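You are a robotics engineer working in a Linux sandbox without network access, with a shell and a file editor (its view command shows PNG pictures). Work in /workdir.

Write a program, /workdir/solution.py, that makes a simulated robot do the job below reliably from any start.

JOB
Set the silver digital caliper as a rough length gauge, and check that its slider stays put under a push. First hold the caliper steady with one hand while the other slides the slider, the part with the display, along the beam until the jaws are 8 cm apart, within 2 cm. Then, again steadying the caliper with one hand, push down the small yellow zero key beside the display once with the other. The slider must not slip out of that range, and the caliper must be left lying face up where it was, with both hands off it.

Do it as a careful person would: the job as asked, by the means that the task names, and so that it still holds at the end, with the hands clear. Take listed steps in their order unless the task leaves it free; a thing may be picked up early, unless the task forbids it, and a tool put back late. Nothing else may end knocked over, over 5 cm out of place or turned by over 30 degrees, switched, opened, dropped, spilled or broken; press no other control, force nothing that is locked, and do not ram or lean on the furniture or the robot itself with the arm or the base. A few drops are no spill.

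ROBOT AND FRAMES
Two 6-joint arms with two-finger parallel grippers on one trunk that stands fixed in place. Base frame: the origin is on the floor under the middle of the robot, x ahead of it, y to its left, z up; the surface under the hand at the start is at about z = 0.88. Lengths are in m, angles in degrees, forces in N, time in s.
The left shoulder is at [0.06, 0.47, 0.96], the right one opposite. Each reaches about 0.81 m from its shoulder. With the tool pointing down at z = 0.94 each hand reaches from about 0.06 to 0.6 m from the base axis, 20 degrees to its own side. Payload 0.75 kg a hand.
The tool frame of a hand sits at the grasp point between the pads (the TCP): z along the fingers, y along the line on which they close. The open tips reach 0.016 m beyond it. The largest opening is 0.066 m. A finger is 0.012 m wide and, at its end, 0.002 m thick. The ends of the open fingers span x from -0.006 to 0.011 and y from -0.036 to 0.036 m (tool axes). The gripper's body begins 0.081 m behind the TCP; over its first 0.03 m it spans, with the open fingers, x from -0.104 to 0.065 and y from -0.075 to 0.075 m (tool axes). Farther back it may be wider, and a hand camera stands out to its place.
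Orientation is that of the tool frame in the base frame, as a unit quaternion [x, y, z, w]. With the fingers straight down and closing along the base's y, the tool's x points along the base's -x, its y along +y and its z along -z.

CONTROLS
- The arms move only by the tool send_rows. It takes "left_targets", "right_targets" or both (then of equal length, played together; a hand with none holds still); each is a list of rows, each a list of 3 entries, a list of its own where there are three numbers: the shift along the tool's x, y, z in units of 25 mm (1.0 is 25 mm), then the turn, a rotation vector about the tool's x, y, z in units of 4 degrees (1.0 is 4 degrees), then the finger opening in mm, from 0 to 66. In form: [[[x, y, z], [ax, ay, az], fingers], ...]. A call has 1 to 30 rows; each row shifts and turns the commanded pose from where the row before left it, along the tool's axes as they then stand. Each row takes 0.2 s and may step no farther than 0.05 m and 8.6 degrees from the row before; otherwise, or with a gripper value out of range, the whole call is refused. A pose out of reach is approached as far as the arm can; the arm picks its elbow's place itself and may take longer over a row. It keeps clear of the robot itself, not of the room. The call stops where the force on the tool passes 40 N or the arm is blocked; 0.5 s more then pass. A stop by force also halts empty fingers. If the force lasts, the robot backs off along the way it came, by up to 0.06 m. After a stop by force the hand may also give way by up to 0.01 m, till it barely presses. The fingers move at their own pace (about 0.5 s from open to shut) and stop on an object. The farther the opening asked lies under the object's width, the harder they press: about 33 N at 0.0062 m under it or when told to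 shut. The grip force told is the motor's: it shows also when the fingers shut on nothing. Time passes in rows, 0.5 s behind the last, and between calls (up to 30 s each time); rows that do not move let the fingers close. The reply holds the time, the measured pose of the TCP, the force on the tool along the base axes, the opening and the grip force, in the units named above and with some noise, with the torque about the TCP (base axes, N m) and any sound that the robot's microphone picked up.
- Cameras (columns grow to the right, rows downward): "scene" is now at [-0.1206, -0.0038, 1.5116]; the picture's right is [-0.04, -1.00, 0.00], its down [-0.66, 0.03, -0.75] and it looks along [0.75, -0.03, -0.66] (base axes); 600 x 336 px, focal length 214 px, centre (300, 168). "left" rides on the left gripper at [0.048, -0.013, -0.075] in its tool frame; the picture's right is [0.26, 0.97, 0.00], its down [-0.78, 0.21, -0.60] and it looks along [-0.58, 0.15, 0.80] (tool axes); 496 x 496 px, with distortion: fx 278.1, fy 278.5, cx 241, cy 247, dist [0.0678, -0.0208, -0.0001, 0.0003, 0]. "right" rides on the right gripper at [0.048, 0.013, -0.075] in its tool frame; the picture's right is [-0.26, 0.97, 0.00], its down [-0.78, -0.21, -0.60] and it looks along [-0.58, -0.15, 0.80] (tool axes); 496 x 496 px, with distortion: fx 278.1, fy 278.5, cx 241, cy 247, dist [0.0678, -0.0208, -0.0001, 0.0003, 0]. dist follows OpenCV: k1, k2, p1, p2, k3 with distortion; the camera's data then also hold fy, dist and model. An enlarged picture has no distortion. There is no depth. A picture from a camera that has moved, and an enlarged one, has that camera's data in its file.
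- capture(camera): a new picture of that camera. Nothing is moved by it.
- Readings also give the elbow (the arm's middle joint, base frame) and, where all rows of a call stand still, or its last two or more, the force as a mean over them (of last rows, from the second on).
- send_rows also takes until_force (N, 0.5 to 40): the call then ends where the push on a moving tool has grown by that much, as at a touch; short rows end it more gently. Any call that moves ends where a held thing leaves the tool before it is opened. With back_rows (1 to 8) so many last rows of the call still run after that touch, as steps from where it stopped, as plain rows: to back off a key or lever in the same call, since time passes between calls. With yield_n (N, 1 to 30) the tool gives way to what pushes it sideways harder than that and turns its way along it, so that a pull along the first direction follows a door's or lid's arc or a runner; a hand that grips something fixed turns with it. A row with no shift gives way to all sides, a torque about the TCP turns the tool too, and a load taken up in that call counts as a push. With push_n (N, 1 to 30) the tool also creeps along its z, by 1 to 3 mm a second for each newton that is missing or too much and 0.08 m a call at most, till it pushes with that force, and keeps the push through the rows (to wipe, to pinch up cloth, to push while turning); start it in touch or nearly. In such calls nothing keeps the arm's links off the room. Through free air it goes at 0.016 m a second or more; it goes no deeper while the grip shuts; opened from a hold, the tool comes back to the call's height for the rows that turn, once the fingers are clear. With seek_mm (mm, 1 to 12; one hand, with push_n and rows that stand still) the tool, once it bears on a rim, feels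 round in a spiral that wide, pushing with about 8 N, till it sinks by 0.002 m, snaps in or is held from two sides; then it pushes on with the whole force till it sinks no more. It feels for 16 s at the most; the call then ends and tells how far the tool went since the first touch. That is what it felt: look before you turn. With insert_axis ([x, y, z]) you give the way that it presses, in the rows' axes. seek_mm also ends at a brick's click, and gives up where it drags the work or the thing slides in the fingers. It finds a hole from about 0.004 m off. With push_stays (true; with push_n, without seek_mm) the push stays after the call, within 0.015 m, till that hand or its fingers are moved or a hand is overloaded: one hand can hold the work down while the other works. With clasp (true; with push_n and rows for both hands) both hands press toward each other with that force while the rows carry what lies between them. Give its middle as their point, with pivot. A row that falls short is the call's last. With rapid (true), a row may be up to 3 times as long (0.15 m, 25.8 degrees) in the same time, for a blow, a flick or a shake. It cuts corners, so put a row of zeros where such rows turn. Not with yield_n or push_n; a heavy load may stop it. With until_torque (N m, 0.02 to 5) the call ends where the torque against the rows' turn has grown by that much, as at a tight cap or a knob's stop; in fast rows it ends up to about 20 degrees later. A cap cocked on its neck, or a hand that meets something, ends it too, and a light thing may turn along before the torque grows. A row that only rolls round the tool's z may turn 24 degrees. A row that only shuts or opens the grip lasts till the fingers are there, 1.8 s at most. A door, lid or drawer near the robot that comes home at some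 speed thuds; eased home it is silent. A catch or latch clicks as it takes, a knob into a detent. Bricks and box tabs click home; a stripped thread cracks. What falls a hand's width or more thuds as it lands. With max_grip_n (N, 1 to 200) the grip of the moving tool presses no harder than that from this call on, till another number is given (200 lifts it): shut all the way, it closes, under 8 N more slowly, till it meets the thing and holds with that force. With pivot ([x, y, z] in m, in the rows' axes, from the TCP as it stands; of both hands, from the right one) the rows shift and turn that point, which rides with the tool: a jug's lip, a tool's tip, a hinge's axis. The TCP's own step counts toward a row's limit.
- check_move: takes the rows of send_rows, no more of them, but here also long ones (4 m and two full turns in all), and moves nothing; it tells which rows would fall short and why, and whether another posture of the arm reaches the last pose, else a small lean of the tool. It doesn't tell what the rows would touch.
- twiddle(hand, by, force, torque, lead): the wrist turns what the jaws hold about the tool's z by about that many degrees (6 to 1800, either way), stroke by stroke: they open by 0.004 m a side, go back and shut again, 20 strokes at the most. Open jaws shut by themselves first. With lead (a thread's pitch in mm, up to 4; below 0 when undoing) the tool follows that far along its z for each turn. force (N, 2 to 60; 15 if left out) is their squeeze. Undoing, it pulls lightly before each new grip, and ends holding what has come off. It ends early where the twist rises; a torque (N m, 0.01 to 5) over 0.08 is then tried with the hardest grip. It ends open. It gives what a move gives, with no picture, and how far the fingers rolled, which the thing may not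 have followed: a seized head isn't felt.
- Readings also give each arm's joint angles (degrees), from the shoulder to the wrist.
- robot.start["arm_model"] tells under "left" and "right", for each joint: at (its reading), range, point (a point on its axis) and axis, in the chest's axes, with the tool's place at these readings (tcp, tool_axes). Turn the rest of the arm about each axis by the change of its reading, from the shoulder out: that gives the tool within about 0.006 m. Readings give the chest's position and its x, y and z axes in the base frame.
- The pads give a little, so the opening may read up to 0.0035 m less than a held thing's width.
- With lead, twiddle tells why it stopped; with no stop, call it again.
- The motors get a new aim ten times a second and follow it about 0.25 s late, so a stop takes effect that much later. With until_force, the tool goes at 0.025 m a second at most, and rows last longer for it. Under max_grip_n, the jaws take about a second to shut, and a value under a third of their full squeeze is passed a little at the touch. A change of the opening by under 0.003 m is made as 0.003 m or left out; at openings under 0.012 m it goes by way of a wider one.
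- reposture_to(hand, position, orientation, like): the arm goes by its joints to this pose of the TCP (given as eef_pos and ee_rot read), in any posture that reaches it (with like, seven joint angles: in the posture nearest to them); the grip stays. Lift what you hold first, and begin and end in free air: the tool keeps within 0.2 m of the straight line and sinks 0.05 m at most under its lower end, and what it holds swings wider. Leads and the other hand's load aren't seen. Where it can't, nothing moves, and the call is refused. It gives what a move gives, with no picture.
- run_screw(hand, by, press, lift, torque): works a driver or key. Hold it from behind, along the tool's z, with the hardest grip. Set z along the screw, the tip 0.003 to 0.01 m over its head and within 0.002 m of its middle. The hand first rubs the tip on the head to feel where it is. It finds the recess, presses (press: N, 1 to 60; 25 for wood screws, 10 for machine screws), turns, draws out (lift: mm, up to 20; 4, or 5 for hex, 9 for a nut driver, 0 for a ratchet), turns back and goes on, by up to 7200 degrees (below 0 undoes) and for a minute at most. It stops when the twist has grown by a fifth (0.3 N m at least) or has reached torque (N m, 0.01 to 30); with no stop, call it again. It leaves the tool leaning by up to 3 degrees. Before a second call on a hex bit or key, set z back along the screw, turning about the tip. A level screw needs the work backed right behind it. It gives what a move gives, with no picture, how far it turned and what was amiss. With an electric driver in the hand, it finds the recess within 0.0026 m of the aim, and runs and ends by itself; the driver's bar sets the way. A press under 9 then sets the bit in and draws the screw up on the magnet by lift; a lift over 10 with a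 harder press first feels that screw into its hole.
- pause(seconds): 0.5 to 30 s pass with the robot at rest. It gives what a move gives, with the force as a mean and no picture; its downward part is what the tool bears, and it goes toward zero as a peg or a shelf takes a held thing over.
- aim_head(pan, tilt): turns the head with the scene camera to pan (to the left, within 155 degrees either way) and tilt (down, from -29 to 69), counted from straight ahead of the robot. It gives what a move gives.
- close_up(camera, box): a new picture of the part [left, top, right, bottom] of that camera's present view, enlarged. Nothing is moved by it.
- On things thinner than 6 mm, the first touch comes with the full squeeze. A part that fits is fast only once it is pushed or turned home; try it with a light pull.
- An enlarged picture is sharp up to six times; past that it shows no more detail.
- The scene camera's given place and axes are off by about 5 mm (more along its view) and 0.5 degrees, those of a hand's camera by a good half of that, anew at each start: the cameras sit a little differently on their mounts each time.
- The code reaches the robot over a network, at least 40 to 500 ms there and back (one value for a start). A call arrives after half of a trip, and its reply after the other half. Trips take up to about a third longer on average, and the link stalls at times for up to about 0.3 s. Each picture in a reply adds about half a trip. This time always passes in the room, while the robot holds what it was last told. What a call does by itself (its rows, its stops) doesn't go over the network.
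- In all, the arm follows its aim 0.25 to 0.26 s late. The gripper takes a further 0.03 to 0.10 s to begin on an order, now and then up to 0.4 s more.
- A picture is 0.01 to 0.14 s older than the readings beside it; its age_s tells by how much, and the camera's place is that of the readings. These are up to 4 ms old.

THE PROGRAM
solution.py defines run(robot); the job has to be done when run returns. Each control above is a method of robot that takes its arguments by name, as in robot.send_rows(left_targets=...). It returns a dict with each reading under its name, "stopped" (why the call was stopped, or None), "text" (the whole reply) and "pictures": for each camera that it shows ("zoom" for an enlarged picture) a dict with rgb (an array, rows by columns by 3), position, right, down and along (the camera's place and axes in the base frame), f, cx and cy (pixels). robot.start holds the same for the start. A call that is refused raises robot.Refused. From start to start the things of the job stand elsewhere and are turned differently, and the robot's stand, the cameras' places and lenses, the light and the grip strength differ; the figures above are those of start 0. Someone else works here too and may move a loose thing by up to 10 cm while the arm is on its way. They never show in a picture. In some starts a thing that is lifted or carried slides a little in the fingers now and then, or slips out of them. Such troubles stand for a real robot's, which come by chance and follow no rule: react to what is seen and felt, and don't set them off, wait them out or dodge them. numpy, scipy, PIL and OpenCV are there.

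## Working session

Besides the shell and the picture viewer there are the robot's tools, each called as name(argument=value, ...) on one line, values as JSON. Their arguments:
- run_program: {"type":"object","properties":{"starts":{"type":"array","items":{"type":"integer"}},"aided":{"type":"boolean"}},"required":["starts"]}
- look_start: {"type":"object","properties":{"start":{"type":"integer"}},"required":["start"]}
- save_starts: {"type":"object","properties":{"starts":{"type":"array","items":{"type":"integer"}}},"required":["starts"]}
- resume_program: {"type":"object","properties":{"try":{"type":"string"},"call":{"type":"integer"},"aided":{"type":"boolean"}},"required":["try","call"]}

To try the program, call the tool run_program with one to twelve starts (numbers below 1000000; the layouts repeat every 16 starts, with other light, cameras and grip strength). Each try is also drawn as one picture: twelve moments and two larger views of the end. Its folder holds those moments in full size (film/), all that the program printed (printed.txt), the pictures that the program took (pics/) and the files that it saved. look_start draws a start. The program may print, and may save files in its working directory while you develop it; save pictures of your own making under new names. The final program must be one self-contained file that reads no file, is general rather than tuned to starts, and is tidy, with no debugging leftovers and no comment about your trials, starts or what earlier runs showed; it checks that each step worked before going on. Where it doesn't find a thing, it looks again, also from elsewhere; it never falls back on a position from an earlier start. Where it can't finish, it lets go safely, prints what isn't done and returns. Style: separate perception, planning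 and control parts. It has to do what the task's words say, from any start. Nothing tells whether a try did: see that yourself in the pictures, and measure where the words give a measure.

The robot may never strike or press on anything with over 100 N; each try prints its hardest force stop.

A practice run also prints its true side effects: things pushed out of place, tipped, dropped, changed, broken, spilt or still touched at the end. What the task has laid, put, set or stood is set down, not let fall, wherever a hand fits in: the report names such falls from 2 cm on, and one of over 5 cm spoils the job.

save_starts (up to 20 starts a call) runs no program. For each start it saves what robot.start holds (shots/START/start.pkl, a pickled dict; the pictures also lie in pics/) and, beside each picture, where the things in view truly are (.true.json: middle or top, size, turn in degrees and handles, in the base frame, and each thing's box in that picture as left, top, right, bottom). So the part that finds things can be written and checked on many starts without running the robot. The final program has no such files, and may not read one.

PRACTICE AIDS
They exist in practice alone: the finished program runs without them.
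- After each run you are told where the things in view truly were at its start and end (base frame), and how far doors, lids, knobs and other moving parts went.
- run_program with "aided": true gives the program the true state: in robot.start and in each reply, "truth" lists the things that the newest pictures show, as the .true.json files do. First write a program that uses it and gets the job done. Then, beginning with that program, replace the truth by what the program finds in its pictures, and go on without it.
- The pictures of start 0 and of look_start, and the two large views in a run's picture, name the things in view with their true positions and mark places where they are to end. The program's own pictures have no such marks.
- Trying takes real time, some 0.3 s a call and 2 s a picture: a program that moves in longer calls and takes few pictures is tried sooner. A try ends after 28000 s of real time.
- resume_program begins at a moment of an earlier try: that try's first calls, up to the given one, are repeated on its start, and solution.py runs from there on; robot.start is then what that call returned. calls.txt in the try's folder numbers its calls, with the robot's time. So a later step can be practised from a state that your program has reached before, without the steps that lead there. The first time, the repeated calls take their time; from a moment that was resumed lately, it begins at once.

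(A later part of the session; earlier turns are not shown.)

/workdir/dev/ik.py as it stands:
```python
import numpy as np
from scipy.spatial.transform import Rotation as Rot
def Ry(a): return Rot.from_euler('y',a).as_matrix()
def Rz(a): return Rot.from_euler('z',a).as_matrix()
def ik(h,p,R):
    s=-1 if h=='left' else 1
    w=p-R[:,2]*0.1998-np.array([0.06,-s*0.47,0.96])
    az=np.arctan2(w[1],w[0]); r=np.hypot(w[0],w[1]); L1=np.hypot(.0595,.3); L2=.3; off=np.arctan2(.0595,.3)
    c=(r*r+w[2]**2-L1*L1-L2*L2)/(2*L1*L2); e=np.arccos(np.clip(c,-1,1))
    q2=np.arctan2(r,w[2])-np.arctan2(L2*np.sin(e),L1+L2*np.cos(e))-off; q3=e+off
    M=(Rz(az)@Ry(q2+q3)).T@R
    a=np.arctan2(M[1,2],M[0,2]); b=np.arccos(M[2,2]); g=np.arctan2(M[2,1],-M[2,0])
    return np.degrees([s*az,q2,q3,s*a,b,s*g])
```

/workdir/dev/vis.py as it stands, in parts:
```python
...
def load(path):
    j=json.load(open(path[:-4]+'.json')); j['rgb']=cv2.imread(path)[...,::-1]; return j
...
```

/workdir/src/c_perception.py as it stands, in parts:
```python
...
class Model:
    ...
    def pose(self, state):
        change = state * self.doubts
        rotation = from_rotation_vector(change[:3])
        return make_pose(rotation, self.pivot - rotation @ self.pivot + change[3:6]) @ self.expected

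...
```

View /workdir/m1.png

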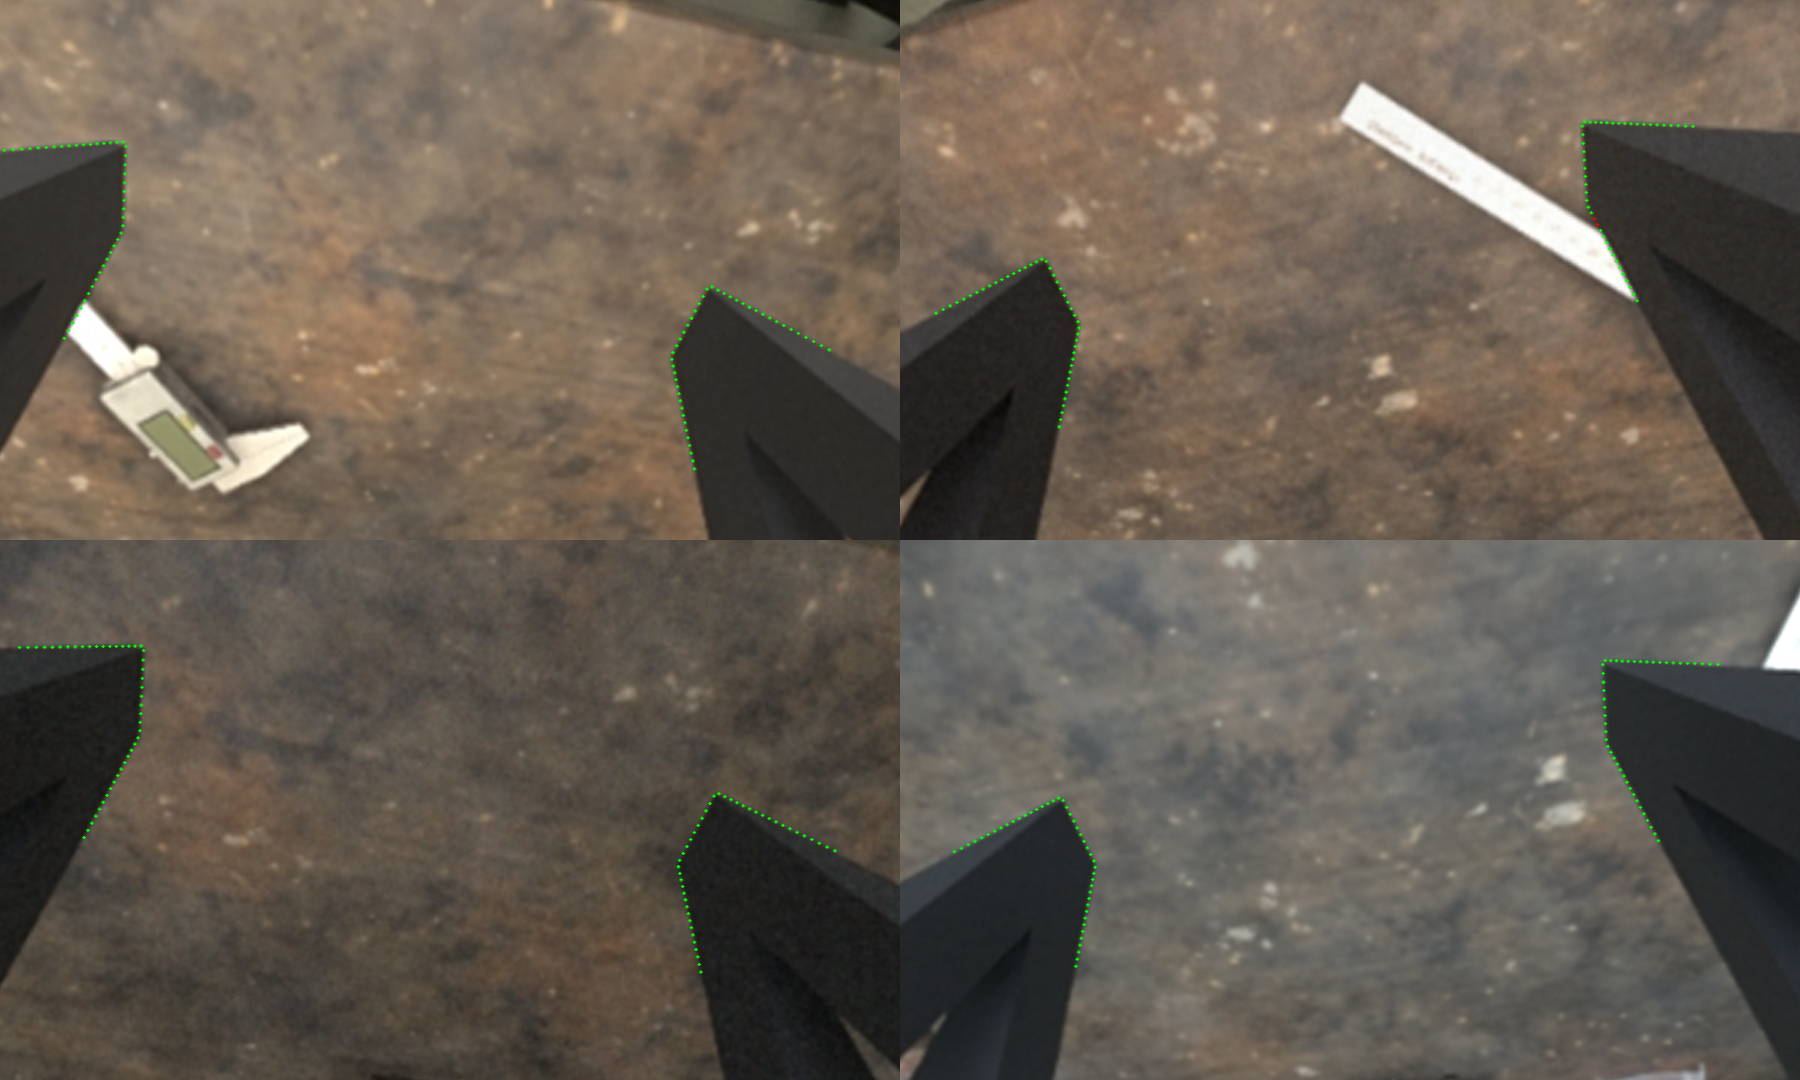

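```bash
cd /workdir; python3 - <<'EOF'
import sys,pickle; sys.path.insert(0,'dev')
from ik import *; from lib import pose
np.set_printoptions(suppress=True,linewidth=200,precision=2)
E=[];T=[];tags=[]
for tag,(p,R),r in pickle.load(open('runs/007_start12/log.pkl','rb')):
    pm,Rm=pose(r,'left'); qc=ik('left',p,R); q=ik('left',pm,Rm)
    Ji=np.zeros((6,6))
    for k in range(6):
        d=np.zeros(6); d[k]=1e-5
        Ji[:,k]=np.radians(ik('left',pm+d[:3],Rot.from_rotvec(d[3:]).as_matrix()@Rm)-q)/1e-5
    J=np.linalg.inv(Ji)
    T.append(-J.T@np.r_[r['left_contact_force'],r['left_torque']]); E.append(qc-q); tags.append(tag)
E=np.array(E);T=np.array(T)
for j in range(6):
    a=np.polyfit(E[:,j],T[:,j],1); print(j,'Nm/deg',round(a[0],3),'Nm/rad',round(a[0]*57.3),'offset deg',round(-a[1]/a[0],2),'rms',round(np.std(T[:,j]-np.polyval(a,E[:,j])),2))
for i in list(range(0,16,2))+list(range(25,38)): print(f'{tags[i]:6}',E[i],T[i])
EOF
```

```text
0 Nm/deg 2.866 Nm/rad 164 offset deg 0.02 rms 0.34
1 Nm/deg 3.645 Nm/rad 209 offset deg -0.34 rms 2.64
2 Nm/deg 7.421 Nm/rad 425 offset deg 0.12 rms 1.6
3 Nm/deg 0.698 Nm/rad 40 offset deg -0.06 rms 0.21
4 Nm/deg -2.415 Nm/rad -138 offset deg -0.55 rms 1.32
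5 Nm/deg -0.1 Nm/rad -6 offset deg 0.03 rms 0.03
       [-0.14  0.89 -0.22  0.08 -0.12 -0.3 ] [-0.22  3.17  2.82  0.14  0.76  0.02]
z6     [ 0.06  0.45 -0.73 -0.15  0.35  0.16] [ 0.38 -1.82 -5.69 -0.13 -3.16 -0.04]
z6     [-0.    0.4  -0.31  0.04 -0.27 -0.1 ] [-0.14  0.1  -2.21 -0.07 -1.66  0.01]
z0     [ 0.02  0.6   0.29 -0.18 -0.57  0.15] [ 0.46  2.21  0.44  0.13 -0.65  0.01]
z0     [ 0.03  0.47  0.21 -0.24 -0.18  0.31] [ 0.48  1.14 -0.6   0.02 -0.54 -0.04]
rad6   [-0.01  0.43 -0.29  0.08  0.09 -0.11] [ 0.68 -1.61 -5.8  -0.04 -3.32 -0.01]
rad6   [-0.04 -0.2   0.49  0.04 -0.48 -0.1 ] [-0.67  2.62  3.97  0.01  1.81  0.  ]
rad0   [ 0.02 -1.3   0.33 -0.19 -0.42  0.24] [-0.63  0.35  4.98 -0.01  3.06 -0.03]
dn20   [-0.06  0.46  0.3  -0.35 -0.35  0.43] [-0.44  3.26  3.36 -0.04  1.13 -0.06]
dn30   [-0.11  0.58  0.73 -0.27 -0.81  0.28] [-0.09  3.27  2.93  0.01  0.79 -0.07]
dn35   [-0.07  0.54  0.65 -0.29 -0.69  0.33] [-0.24  3.4   2.96  0.03  0.78 -0.03]
dn40   [-0.01  0.59  0.66 -0.52 -0.83  0.65] [ 0.07  3.56  2.99  0.08  0.75 -0.04]
dn45   [-0.05  0.93  0.85 -0.2  -0.91  0.28] [-0.74  8.17  5.51  0.01  1.15 -0.05]
dn50   [-0.02  1.39  0.99 -0.41 -1.18  0.51] [-0.52  9.42  5.89  0.09  1.06 -0.02]
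dn55   [-0.04  2.    0.74 -0.31 -1.04  0.47] [-0.58 11.89  6.74  0.12  0.96 -0.04]
dn60   [-0.06  2.44  0.87 -0.3  -1.16  0.42] [-0.53 12.75  5.46  0.1  -0.07 -0.03]
tan5   [-0.61  2.4   0.9   0.01 -1.16 -0.34] [-1.78 12.46  6.25  0.    0.59  0.05]
tan10  [-1.06  2.4   0.89 -0.14 -1.15 -0.45] [-3.33 12.55  6.17 -0.38  0.6   0.03]
tan20  [-1.86  2.37  0.94 -0.75 -1.06 -0.23] [-5.43 11.59  5.8  -0.85  0.7   0.01]
tan30  [-2.68  2.39  0.86 -1.23 -0.91 -0.34] [-7.76 10.45  3.52 -1.44 -0.4   0.  ]
       [ 0.3  -1.9  -0.03 -0.45 -0.38  0.64] [ 0.36 -5.54 -3.79 -0.17 -0.79 -0.03]
```

```bash
cd /workdir; ls -la . src dev runs; cat src/a_head.py src/b_shapes.py
```

```text
.:
total 3764
drwxr-xr-x  8 agent agent    4096 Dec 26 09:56 .
drwxr-xr-x 22 root  root     4096 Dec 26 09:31 ..
drwxr-xr-x  3 agent agent    4096 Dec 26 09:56 dev
-rw-r--r--  1 agent agent 1722049 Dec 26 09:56 m1.png
-rw-r--r--  1 agent agent 2089732 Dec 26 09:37 m2.png
drwxr-xr-x  2 agent agent    4096 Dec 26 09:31 pics
drwxr-xr-x  8 agent agent    4096 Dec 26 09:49 runs
drwxr-xr-x 18 agent agent    4096 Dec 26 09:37 shots
-rw-r--r--  1 agent agent    1077 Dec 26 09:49 solution.py
drwxr-xr-x  2 agent agent    4096 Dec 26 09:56 src
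drwxr-xr-x  3 agent agent    4096 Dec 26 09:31 start0

dev:
total 48
drwxr-xr-x 3 agent agent 4096 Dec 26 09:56 .
drwxr-xr-x 8 agent agent 4096 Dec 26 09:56 ..
drwxr-xr-x 2 agent agent 4096 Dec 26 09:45 __pycache__
-rw-r--r-- 1 agent agent 3196 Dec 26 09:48 ba.pkl
-rw-r--r-- 1 agent agent 4504 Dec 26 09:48 ba.py
-rw-r--r-- 1 agent agent  690 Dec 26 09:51 ik.py
-rw-r--r-- 1 agent agent  783 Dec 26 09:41 kin.py
-rw-r--r-- 1 agent agent 1510 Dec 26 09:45 lib.py
-rw-r--r-- 1 agent agent  629 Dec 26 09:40 mont.py
-rw-r--r-- 1 agent agent 1948 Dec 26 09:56 t_fingers.py
-rw-r--r-- 1 agent agent 1409 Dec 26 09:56 vis.py

runs:
total 32
drwxr-xr-x 8 agent agent 4096 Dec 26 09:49 .
drwxr-xr-x 8 agent agent 4096 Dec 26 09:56 ..
drwxr-xr-x 4 agent agent 4096 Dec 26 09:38 002_start0
drwxr-xr-x 4 agent agent 4096 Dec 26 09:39 003_start0
drwxr-xr-x 4 agent agent 4096 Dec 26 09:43 004_start0
drwxr-xr-x 4 agent agent 4096 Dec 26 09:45 005_start15
drwxr-xr-x 4 agent agent 4096 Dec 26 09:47 006_start15
drwxr-xr-x 4 agent agent 4096 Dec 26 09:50 007_start12

src:
total 36
drwxr-xr-x 2 agent agent  4096 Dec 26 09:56 .
drwxr-xr-x 8 agent agent  4096 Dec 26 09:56 ..
-rw-r--r-- 1 agent agent  2349 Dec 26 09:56 a_head.py
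-rw-r--r-- 1 agent agent  4781 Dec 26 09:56 b_shapes.py
-rw-r--r-- 1 agent agent 15097 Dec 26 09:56 c_perception.py
"""Set a digital caliper to 8 cm and press its zero key, steadying it with the other hand.

One hand pinches the tail of the beam.  The other, fingers shut, pushes the slider
open by its front face and then presses the yellow key.  The head camera finds the
caliper; the hand cameras measure it against the fingertips before every touch.

Poses are 4x4 matrices; lengths are in m and angles in degrees unless marked.
The caliper's frame: u from the fixed jaw's face toward the tail, v across the beam
away from the long jaws, z up from the top of the beam.
"""
from copy import copy
from dataclasses import dataclass, replace
from itertools import product

import cv2
import numpy as np
from scipy.ndimage import map_coordinates
from scipy.spatial.transform import Rotation

MM = 1e-3
UP = np.array([0.0, 0.0, 1.0])
HANDS = ("left", "right")

GAP, GAP_TOLERANCE = 80 * MM, 20 * MM
BENCH_Z = 0.88


class JobError(Exception):
    """A step did not work and the job cannot go on."""


class CaliperMoved(JobError):
    """The caliper is not where it was last seen."""


# ======================================================================== geometry

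def make_pose(rotation=np.eye(3), position=(0.0, 0.0, 0.0)):
    pose = np.eye(4)
    pose[:3, :3], pose[:3, 3] = rotation, position
    return pose


def transform(pose, points):
    return np.asarray(points) @ pose[:3, :3].T + pose[:3, 3]


def turn(axes, degrees):
    return Rotation.from_euler(axes, degrees, degrees=True).as_matrix()


def rotation_vector(rotation):
    return Rotation.from_matrix(rotation).as_rotvec()


def from_rotation_vector(vector):
    return Rotation.from_rotvec(vector).as_matrix()


def heading(pose):
    return np.degrees(np.arctan2(pose[1, 0], pose[0, 0]))


def wrap(degrees):
    return (degrees + 180.0) % 360.0 - 180.0


def blend(start, end, share):
    """The pose that lies the given share of the way from start to end."""
    swing = rotation_vector(start[:3, :3].T @ end[:3, :3])
    return make_pose(start[:3, :3] @ from_rotation_vector(share * swing),
                     start[:3, 3] + share * (end[:3, 3] - start[:3, 3]))


def distance(start, end):
    """Length and angle between two poses."""
    swing = rotation_vector(start[:3, :3].T @ end[:3, :3])
    return np.linalg.norm(end[:3, 3] - start[:3, 3]), np.degrees(np.linalg.norm(swing))


# ========================================================================== shapes

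BEAM_LENGTH, BEAM_WIDTH, BEAM_THICKNESS = 232 * MM, 16 * MM, 3 * MM
BEAM_HEIGHT = 6.5 * MM                       # top of the beam over the slider's underside
SLIDER_BOX = np.array([[1.3, -13.5, -6.5], [65.0, 14.0, 8.4]]) * MM
WHEEL_BOX = np.array([[64.0, -20.0, -6.0], [76.0, -8.0, 2.8]]) * MM
ZERO_KEY = np.array([36.0, -10.8, 9.6]) * MM  # middle of the key's top, jaws shut
POWER_KEY = np.array([16.0, -10.8, 9.6]) * MM
FULL_TRAVEL = 150 * MM

# Lines of contrast in mm, each with its brighter side to the left as seen from above:
# (part, weight, height, corners).  A "face" shows only when the jaws are apart.
CALIPER_LINES = (
    ("beam", 0.4, 0.0, ((0, -8), (232, -8))),
    ("beam", 0.4, 0.0, ((232, 8), (6, 8))),
    ("tail", 2.0, 0.0, ((232, -8), (232, 8))),
    ("head", 1.0, 0.0, ((-4, 8), (-12, 8), (-12, -16), (-4, -48), (0, -48))),
    ("head face", 1.0, 0.0, ((0, -48), (0, -8))),
    ("slider face", 1.0, 0.0, ((0, -15), (0, -48))),
    ("slider", 1.0, 0.0, ((0, -48), (4, -48), (14, -16))),
    ("slider", 0.4, 7.8, ((42, -13.2), (62, -13.2))),
    ("slider", 0.4, 7.8, ((63, 13.7), (5, 13.7))),
    ("slider", 1.0, 8.55, ((6.6, -7.4), (6.6, 9.5), (46.5, 9.5), (46.5, -7.4), (41, -7.4))),
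    ("slider", 1.0, 8.55, ((31, -7.4), (21, -7.4))),
    ("slider", 0.5, 9.0, ((12, -12.5), (12, -9))),
    ("slider", 0.5, 9.0, ((20, -9), (20, -12.5))),
    ("slider", 0.5, 9.0, ((32, -12.5), (32, -9))),
    ("slider", 0.5, 9.0, ((40, -9), (40, -12.5))),
)

# A finger in the tool frame, in mm: x, distance outward from its inner face, z.
FINGER_RIM = np.array([[15.1, 4.0, 0.0], [10.1, 0.3, 16.0], [0.3, 0.0, 16.0], [-3.3, 0.0, 0.0]]) * MM
FINGER_HULLS = (
    np.array([[10.1, 0, 16], [0.3, 0, 16], [10.1, 2, 16], [0.3, 2, 16],
              [27, 0, -40], [-14, 0, -40], [27, 22, -40], [-14, 22, -40]]) * MM,
    np.array([[31, 0, -36], [-14, 0, -40], [31, 22, -36], [-14, 22, -40],
              [35, 0, -58], [-20, 0, -66], [35, 24, -58], [-20, 24, -66]]) * MM,
)
TIP_X, TIP_Z, TIP_THICKNESS = np.array([0.3, 10.1]) * MM, 16 * MM, 1.5 * MM
OPEN = 66 * MM

# The hand as balls (x, y, z, radius): fingers, rail, camera, side bracket, wrist.
HAND_BALLS = np.array(
    [[5, 0, 0, 12], [5, 0, -35, 30]] + [[0, y, -85, 25] for y in (-56, -28, 0, 28, 56)]
    + [[52, 0, -82, 22], [-83, 0, -115, 34], [-45, 0, -120, 22],
       [0, 0, -130, 35], [0, 0, -170, 38], [0, 0, -200, 40]]) * MM


@dataclass(frozen=True)
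class Edges:
    """Short pieces of a thing's lines of contrast, in the thing's own frame."""
    points: np.ndarray
    steps: np.ndarray        # each piece from its beginning to its end
    weights: np.ndarray
    parts: np.ndarray

    @classmethod
    def along(cls, lines, spacing):
        pieces = []
        for part, weight, corners in lines:
            for a, b in zip(corners[:-1], corners[1:]):
                count = max(1, round(np.linalg.norm(b - a) / spacing))
                pieces += [(a + (b - a) * (k + 0.5) / count, (b - a) / count, weight, part)
                           for k in range(count)]
        return cls(*map(np.array, zip(*pieces)))

    def select(self, keep):
        return Edges(self.points[keep], self.steps[keep], self.weights[keep], self.parts[keep])

    def on(self, part):
        return np.char.startswith(self.parts, part)


def caliper_edges(spacing):
    return Edges.along([(part, weight, np.array([(u, v, z) for u, v in corners]) * MM)
                        for part, weight, z, corners in CALIPER_LINES], spacing)


def on_finger(points, side, opening):
    """Points of a finger's description in the tool frame; side is the sign of its y."""
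    return (points + [0.0, opening / 2, 0.0]) * [1, side, 1]


def finger_edges(opening):
    return Edges.along([("finger", 1.0, on_finger(FINGER_RIM, side, opening)[::-side])
                        for side in (-1, 1)], 1 * MM)


def hand_balls(tool):
    return np.c_[transform(tool, HAND_BALLS[:, :3]), HAND_BALLS[:, 3]]


@dataclass(frozen=True)
class Caliper:
    pose: np.ndarray
    gap: float

    @classmethod
    def lying(cls, x, y, yaw, gap, bench_z=BENCH_Z):
        """A caliper that rests on the bench with the rear of its slider and its tail."""
        rear = SLIDER_BOX[1, 0] + gap
        slope = (BEAM_HEIGHT - BEAM_THICKNESS) / (BEAM_LENGTH - rear)
        return cls(make_pose(turn("ZY", [yaw, np.degrees(slope)]),
                             [x, y, bench_z + BEAM_HEIGHT + slope * rear]), gap)

    def at(self, point):
        return transform(self.pose, point)

    def on_slider(self, point):
        return self.at(np.add(point, [self.gap, 0.0, 0.0]))

    @property
    def middle(self):
        return self.at([BEAM_LENGTH / 2, 0.0, 0.0])
```

```bash
cd /workdir; cat src/c_perception.py
```

```text
# ====================================================================== perception

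DIRECTIONS = 12          # edge directions told apart in a coarse search
UNSEEN = 0.25            # what a hidden piece of edge counts in a coarse search
FINE_EDGES, COARSE_EDGES = caliper_edges(1.5 * MM), caliper_edges(5 * MM)


class View:
    """A picture with its camera, and what is known to stand in the way."""

    def __init__(self, picture, pose=None, balls=(), channel=np.min):
        self.rgb = np.asarray(picture["rgb"], np.float32)
        self.pose = camera_pose(picture) if pose is None else pose
        self.focal = np.array([picture["f"], picture.get("fy", picture["f"])])
        self.centre = np.array([picture["cx"], picture["cy"]]) - 0.5
        self.distortion = np.array(picture.get("dist", np.zeros(5)), float)
        self.size = np.array(self.rgb.shape[1::-1])
        self.balls = np.reshape(balls, (-1, 4))
        self.covered = np.zeros(self.rgb.shape[:2], np.uint8)
        # In its darkest channel all but bare metal is dark: bench, display and keys.
        self.grey = channel(cv2.GaussianBlur(self.rgb, (0, 0), 0.8), axis=2)

    def project(self, points):
        local = (points - self.pose[:3, 3]) @ self.pose[:3, :3]
        x, y = (local[..., k] / np.maximum(local[..., 2], 1e-3) for k in (0, 1))
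        k1, k2, p1, p2, k3 = self.distortion
        r2 = np.minimum(x * x + y * y, 2.5)
        radial = 1 + r2 * (k1 + r2 * (k2 + r2 * k3))
        return self.centre + self.focal * np.stack(
            [x * radial + 2 * p1 * x * y + p2 * (r2 + 2 * x * x),
             y * radial + 2 * p2 * x * y + p1 * (r2 + 2 * y * y)], axis=-1)

    def cover_fingers(self, tool, opening):
        for side, hull in product((-1, 1), FINGER_HULLS):
            pixels = self.project(transform(tool, on_finger(hull, side, opening)))
            outline = cv2.convexHull(np.clip(pixels, -4000, 4000).astype(np.int32))
            cv2.fillConvexPoly(self.covered, outline, 1)
        self.covered = cv2.dilate(self.covered, np.ones((9, 9), np.uint8))

    def shows(self, pixels):
        inside = np.all((pixels > 3) & (pixels < self.size - 4), axis=-1)
        column, row = np.clip(pixels, 0, self.size - 1).astype(int).T
        return inside & (self.covered[row, column] == 0)

    def behind_balls(self, points):
        rays = self.pose[:3, 3] - points
        offsets = self.balls[None, :, :3] - points[:, None]
        share = np.einsum("nbk,nk->nb", offsets, rays) / np.sum(rays ** 2, axis=1)[:, None]
        miss = np.linalg.norm(offsets - np.clip(share, 0, 1)[..., None] * rays[:, None], axis=2)
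        return np.any(miss < self.balls[:, 3], axis=1)

    def colour(self, point):
        column, row = np.round(self.project(point)).astype(int)
        return self.rgb[row - 1:row + 2, column - 1:column + 2].mean(axis=(0, 1))

    def box_around(self, points):
        pixels = self.project(points)
        low = np.clip(pixels.min(axis=0), 0, self.size - 40)
        high = np.clip(pixels.max(axis=0), low + 39, self.size)
        return [int(edge) for edge in (*low, *high)]


def camera_pose(picture):
    axes = np.array([picture["right"], picture["down"], picture["along"]], float).T
    return make_pose(Rotation.from_matrix(axes).as_matrix(), picture["position"])


def behind_box(points, eye, box):
    rays = eye - points
    rays = np.where(np.abs(rays) < 1e-9, 1e-9, rays)
    a, b = (box[0] - points) / rays, (box[1] - points) / rays
    return np.maximum(np.minimum(a, b).max(axis=1), 0) < np.maximum(a, b).min(axis=1)


class Model:
    """Edges with an expected pose, and how far the pose and the slider may be off.

    A state holds the departure from what is expected, in units of the doubts:
    a turn about the pivot (3), a shift (3) and the slider's travel (1).
    """

    def __init__(self, edges, pose, pivot, turn_doubt, shift_doubt, gap=0.0, gap_doubt=0.0):
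        self.edges, self.expected, self.pivot, self.expected_gap = edges, pose, pivot, gap
        self.doubts = np.r_[np.radians(turn_doubt) * np.ones(3), shift_doubt * np.ones(3), gap_doubt]

    def pose(self, state):
        change = state * self.doubts
        rotation = from_rotation_vector(change[:3])
        return make_pose(rotation, self.pivot - rotation @ self.pivot + change[3:6]) @ self.expected

    def gap(self, state):
        return self.expected_gap + state[6] * self.doubts[6]

    def local_points(self, edges, state):
        return edges.points + np.outer(edges.on("slider"), [self.gap(state), 0.0, 0.0])

    def pixels(self, view, edges, state):
        return view.project(transform(self.pose(state), self.local_points(edges, state)))

    def unhidden(self, view, state):
        return self.edges

    def layout(self, view, state):
        """The unhidden edges with their pixels, the way to their bright sides, and their weights."""
        edges = self.unhidden(view, state)
        pixels = self.pixels(view, edges, state)
        along = self.pixels(view, replace(edges, points=edges.points + edges.steps), state) - pixels
        length = np.linalg.norm(along, axis=1) + 1e-9
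        normals = np.c_[along[:, 1], -along[:, 0]] / length[:, None]
        return edges, pixels, normals, edges.weights * length


class CaliperModel(Model):
    def unhidden(self, view, state):
        pose, gap = self.pose(state), self.gap(state)
        points = self.local_points(self.edges, state)
        eye = transform(np.linalg.inv(pose), view.pose[:3, 3])
        hidden = view.behind_balls(transform(pose, points))
        margin = np.array([[-1, -1, 0], [1, 1, 0]]) * MM + [gap, 0.0, 0.0]
        for box in (SLIDER_BOX, WHEEL_BOX):
            hidden |= behind_box(points, eye, box + margin) & (points[:, 2] < 5 * MM)
        if gap < 5 * MM:
            hidden |= np.char.endswith(self.edges.parts, "face")
        return self.edges.select(~hidden)


@dataclass(frozen=True)
class Fit:
    state: np.ndarray
    pose: np.ndarray
    gap: float
    found: dict              # for each part, the pixels of edge that were found
    expected: dict           # and those that should have been in sight
    doubt: np.ndarray        # covariance of the state

    def share(self, *parts):
        parts = parts or self.expected
        return sum(self.found[p] for p in parts) / (sum(self.expected[p] for p in parts) + 1e-9)

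    @property
    def merit(self):
        return (sum(self.found.values()) - 0.4 * sum(self.expected.values())
                - 1.5 * np.sum(self.state ** 2))


def find_steps(view, pixels, normals, reach, contrast):
    """For each piece, the offset along its normal to a step up in brightness, or NaN."""
    offsets = np.arange(-reach - 1.5, reach + 1.6, 0.5)
    spots = pixels[:, None] + offsets[:, None] * normals[:, None]
    profile = map_coordinates(view.grey, [spots[..., 1], spots[..., 0]], order=1, mode="nearest")
    rise = profile[:, 4:] - profile[:, :-4]
    level = (profile[:, 4:] + profile[:, :-4]) / 2 + 20
    left, peak, right = rise[:, :-2], rise[:, 1:-1], rise[:, 2:]
    strength = np.where((peak >= left) & (peak > right), peak / level[:, 1:-1], 0)
    offsets = offsets[3:-3]
    best = np.argmax(np.minimum(strength, 3 * contrast) * (1 - 0.5 * (offsets / reach) ** 2), axis=1)
    pick = np.arange(len(pixels)), best
    bend = np.minimum(left[pick] - 2 * peak[pick] + right[pick], -1e-6)
    exact = offsets[best] + 0.25 * (left[pick] - right[pick]) / bend
    return np.where(strength[pick] > contrast, exact, np.nan)


def improve(view, model, state, edges, directions, errors, weights):
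    """One Gauss-Newton step that moves the edges by the errors along the directions."""
    here = model.pixels(view, edges, state)
    slopes = np.array([np.sum((model.pixels(view, edges, state + 1e-3 * unit) - here) * directions, axis=1)
                       for unit in np.eye(7)]).T / 1e-3
    doubt = np.linalg.inv(slopes.T @ (weights[:, None] * slopes) + np.eye(7))
    return state + doubt @ (slopes.T @ (weights * errors) - state), doubt


def refine(view, model, state, reaches=(8, 6, 4, 3, 2, 2), contrast=0.14):
    """Pull the model onto the picture's edges."""
    for reach in reaches:
        edges, pixels, normals, weights = model.layout(view, state)
        weights = weights * view.shows(pixels)
        errors = find_steps(view, pixels, normals, reach, contrast)
        hit, errors = np.isfinite(errors), np.nan_to_num(errors)
        trust = 0.15 * weights * hit / (1 + (3 * errors / reach) ** 2)
        state, doubt = improve(view, model, state, edges, normals, errors, trust)
    found = weights * (hit & (np.abs(errors) < 1.2))
    parts = {part.split()[0] for part in model.edges.parts}
    return Fit(state, model.pose(state), model.gap(state),
               {part: found[edges.on(part)].sum() for part in parts},
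               {part: weights[edges.on(part)].sum() for part in parts}, doubt)


def direction_maps(grey, unseen, slack):
    """For each direction, how clearly a step up in brightness lies within slack pixels."""
    level = np.log(grey + 20)
    dx, dy = (cv2.Sobel(level, cv2.CV_32F, k, 1 - k) / 8 for k in (1, 0))
    strength = np.clip((np.hypot(dx, dy) - 0.04) / 0.12, 0, 1)
    angle = np.arctan2(dy, dx)
    spread = np.ones((2 * slack + 1,) * 2, np.uint8)
    maps = []
    for k in range(DIRECTIONS):
        agrees = np.clip((np.cos(angle - 2 * np.pi * k / DIRECTIONS) - 0.8) / 0.14, 0, 1)
        near = cv2.blur(cv2.dilate((strength * agrees).astype(np.float32), spread), (3, 3))
        maps.append(np.where(unseen, np.float32(UNSEEN), near))
    return np.array(maps)


def score_shifts(maps, pixels, normals, weights, size):
    """How well the edges fit the maps when shifted right and down by 0 .. size - 1 pixels."""
    bins = np.round(np.arctan2(normals[:, 1], normals[:, 0]) * DIRECTIONS / (2 * np.pi)).astype(int)
    corners = np.round(pixels).astype(int)
    inside = np.all((corners >= 0) & (corners + size <= maps.shape[:0:-1]), axis=1)
    score = np.zeros(size[::-1], np.float32)
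    for k, (x, y), weight in zip(bins[inside] % DIRECTIONS, corners[inside], weights[inside]):
        score += np.float32(weight) * maps[k, y:y + size[1], x:x + size[0]]
    return (score + UNSEEN * weights[~inside].sum()) / (weights.sum() + 1e-9)


def search(view, model, coarse_edges, reach, tries, contrast=0.14):
    """Find the model within reach pixels of where it is expected."""
    half = reach // 2
    shrunk = cv2.resize(view.grey, None, fx=0.5, fy=0.5, interpolation=cv2.INTER_AREA)
    covered = cv2.resize(view.covered, shrunk.shape[::-1], interpolation=cv2.INTER_NEAREST) > 0
    maps = np.pad(direction_maps(shrunk, covered, 1), [(0, 0)] + [(2 * half, 2 * half)] * 2,
                  constant_values=UNSEEN)
    coarse = copy(model)
    coarse.edges = coarse_edges
    guesses = []
    for state in np.random.default_rng(0).normal(size=(tries, 7)) * (np.arange(tries) > 0)[:, None]:
        edges, pixels, normals, weights = coarse.layout(view, state)
        near = np.all((pixels > -reach) & (pixels < view.size + reach), axis=1)
        if near.sum() < 6:
            continue
        score = score_shifts(maps, pixels[near] / 2 + half, normals[near], np.sqrt(weights[near]),
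                             np.array([2 * half + 1] * 2))
        _, best, _, corner = cv2.minMaxLoc(score)
        guesses.append((best, state, edges.select(near), pixels[near] + 2 * (np.array(corner) - half)))
    fits = [refine(view, model, np.zeros(7), contrast=contrast)]
    for _, state, edges, targets in sorted(guesses, key=lambda guess: -guess[0])[:6]:
        twice = edges.select(np.repeat(np.arange(len(targets)), 2))
        axes = np.tile(np.eye(2), (len(targets), 1))
        for _ in range(3):
            errors = (targets - model.pixels(view, edges, state)).ravel()
            state, _ = improve(view, model, state, twice, axes, errors, np.full(len(errors), 0.1))
        fits.append(refine(view, model, state, contrast=contrast))
    return max(fits, key=lambda fit: fit.merit)


def fit_fingers(view, tool, opening):
    """The tool's pose as the hand's own camera sees its open fingers, or None."""
    edges = finger_edges(opening)
    model = Model(edges, tool, view.pose[:3, 3], 0.3, 3 * MM)
    fit = search(view, model, edges.select(slice(None, None, 2)), 30, 8, contrast=0.08)
    return fit if fit.share() > 0.7 else None


def scan_bench(view, area, gap):
    """The likeliest places of the caliper in an area (x0, y0, x1, y1) of the bench."""
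    cell, border = 2 * MM, 70
    xs, ys = (np.arange(area[k] - border * cell, area[k + 2] + border * cell, cell) for k in (0, 1))
    grid = np.stack([*np.meshgrid(xs, ys), np.full((len(ys), len(xs)), BENCH_Z + BEAM_HEIGHT)], axis=-1)
    pixels = view.project(grid).astype(np.float32)
    plan = cv2.remap(view.grey, pixels[..., 0], pixels[..., 1], cv2.INTER_LINEAR,
                     borderMode=cv2.BORDER_REPLICATE)
    maps = direction_maps(plan, np.zeros(plan.shape, bool), 1)
    size = np.array(plan.shape[::-1]) - 2 * border
    centre = np.r_[np.mean(np.reshape(area, (2, 2)), axis=0), BENCH_Z + BEAM_HEIGHT]
    best, best_yaw = np.zeros(size[::-1], np.float32), np.zeros(size[::-1])
    for yaw in np.arange(-180, 180, 2.0):
        caliper = centred_caliper(centre, yaw, gap)
        model = CaliperModel(COARSE_EDGES, caliper.pose, centre, 0, 0, gap)
        edges = model.unhidden(view, np.zeros(7))
        points = caliper.at(model.local_points(edges, np.zeros(7)))
        rays = view.pose[:3, 3] - points
        points += rays * (centre[2] - points[:, 2:]) / rays[:, 2:]
        normals = np.cross(UP, edges.steps @ caliper.pose[:3, :3].T)
        score = score_shifts(maps, (points - centre)[:, :2] / cell + border, normals, edges.weights, size)
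        best_yaw[score > best] = yaw
        best = np.maximum(best, score)
    places = []
    for _ in range(4):
        _, score, _, (column, row) = cv2.minMaxLoc(best)
        places.append((score, centred_caliper([xs[column + border], ys[row + border]],
                                              best_yaw[row, column], gap)))
        cv2.circle(best, (column, row), 10, 0, -1)
    return places


def centred_caliper(middle, yaw, gap):
    x, y = middle[:2] - turn("z", yaw)[:2, 0] * BEAM_LENGTH / 2
    return Caliper.lying(x, y, yaw, gap)


def fit_from_head(view, caliper):
    """The caliper in an enlarged picture of the head camera."""
    model = CaliperModel(FINE_EDGES, caliper.pose, caliper.middle, np.array([1, 1, 2.5]),
                         np.array([10, 10, 4]) * MM, caliper.gap, 2 * MM)
    return search(view, model, COARSE_EDGES, 30, 20)


def fit_from_hand(view, caliper, tool, rough, gap_doubt):
    """The caliper in a hand's picture; rough while that hand has not yet seen it."""
    turn_doubt, shift_doubt, reach, tries = (3.0, 7 * MM, 80, 250) if rough else (1.5, 3 * MM, 30, 50)
    model = CaliperModel(FINE_EDGES, caliper.pose, tool[:3, 3], turn_doubt, shift_doubt,
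                         caliper.gap, gap_doubt)
    return search(view, model, COARSE_EDGES, reach, tries)
```

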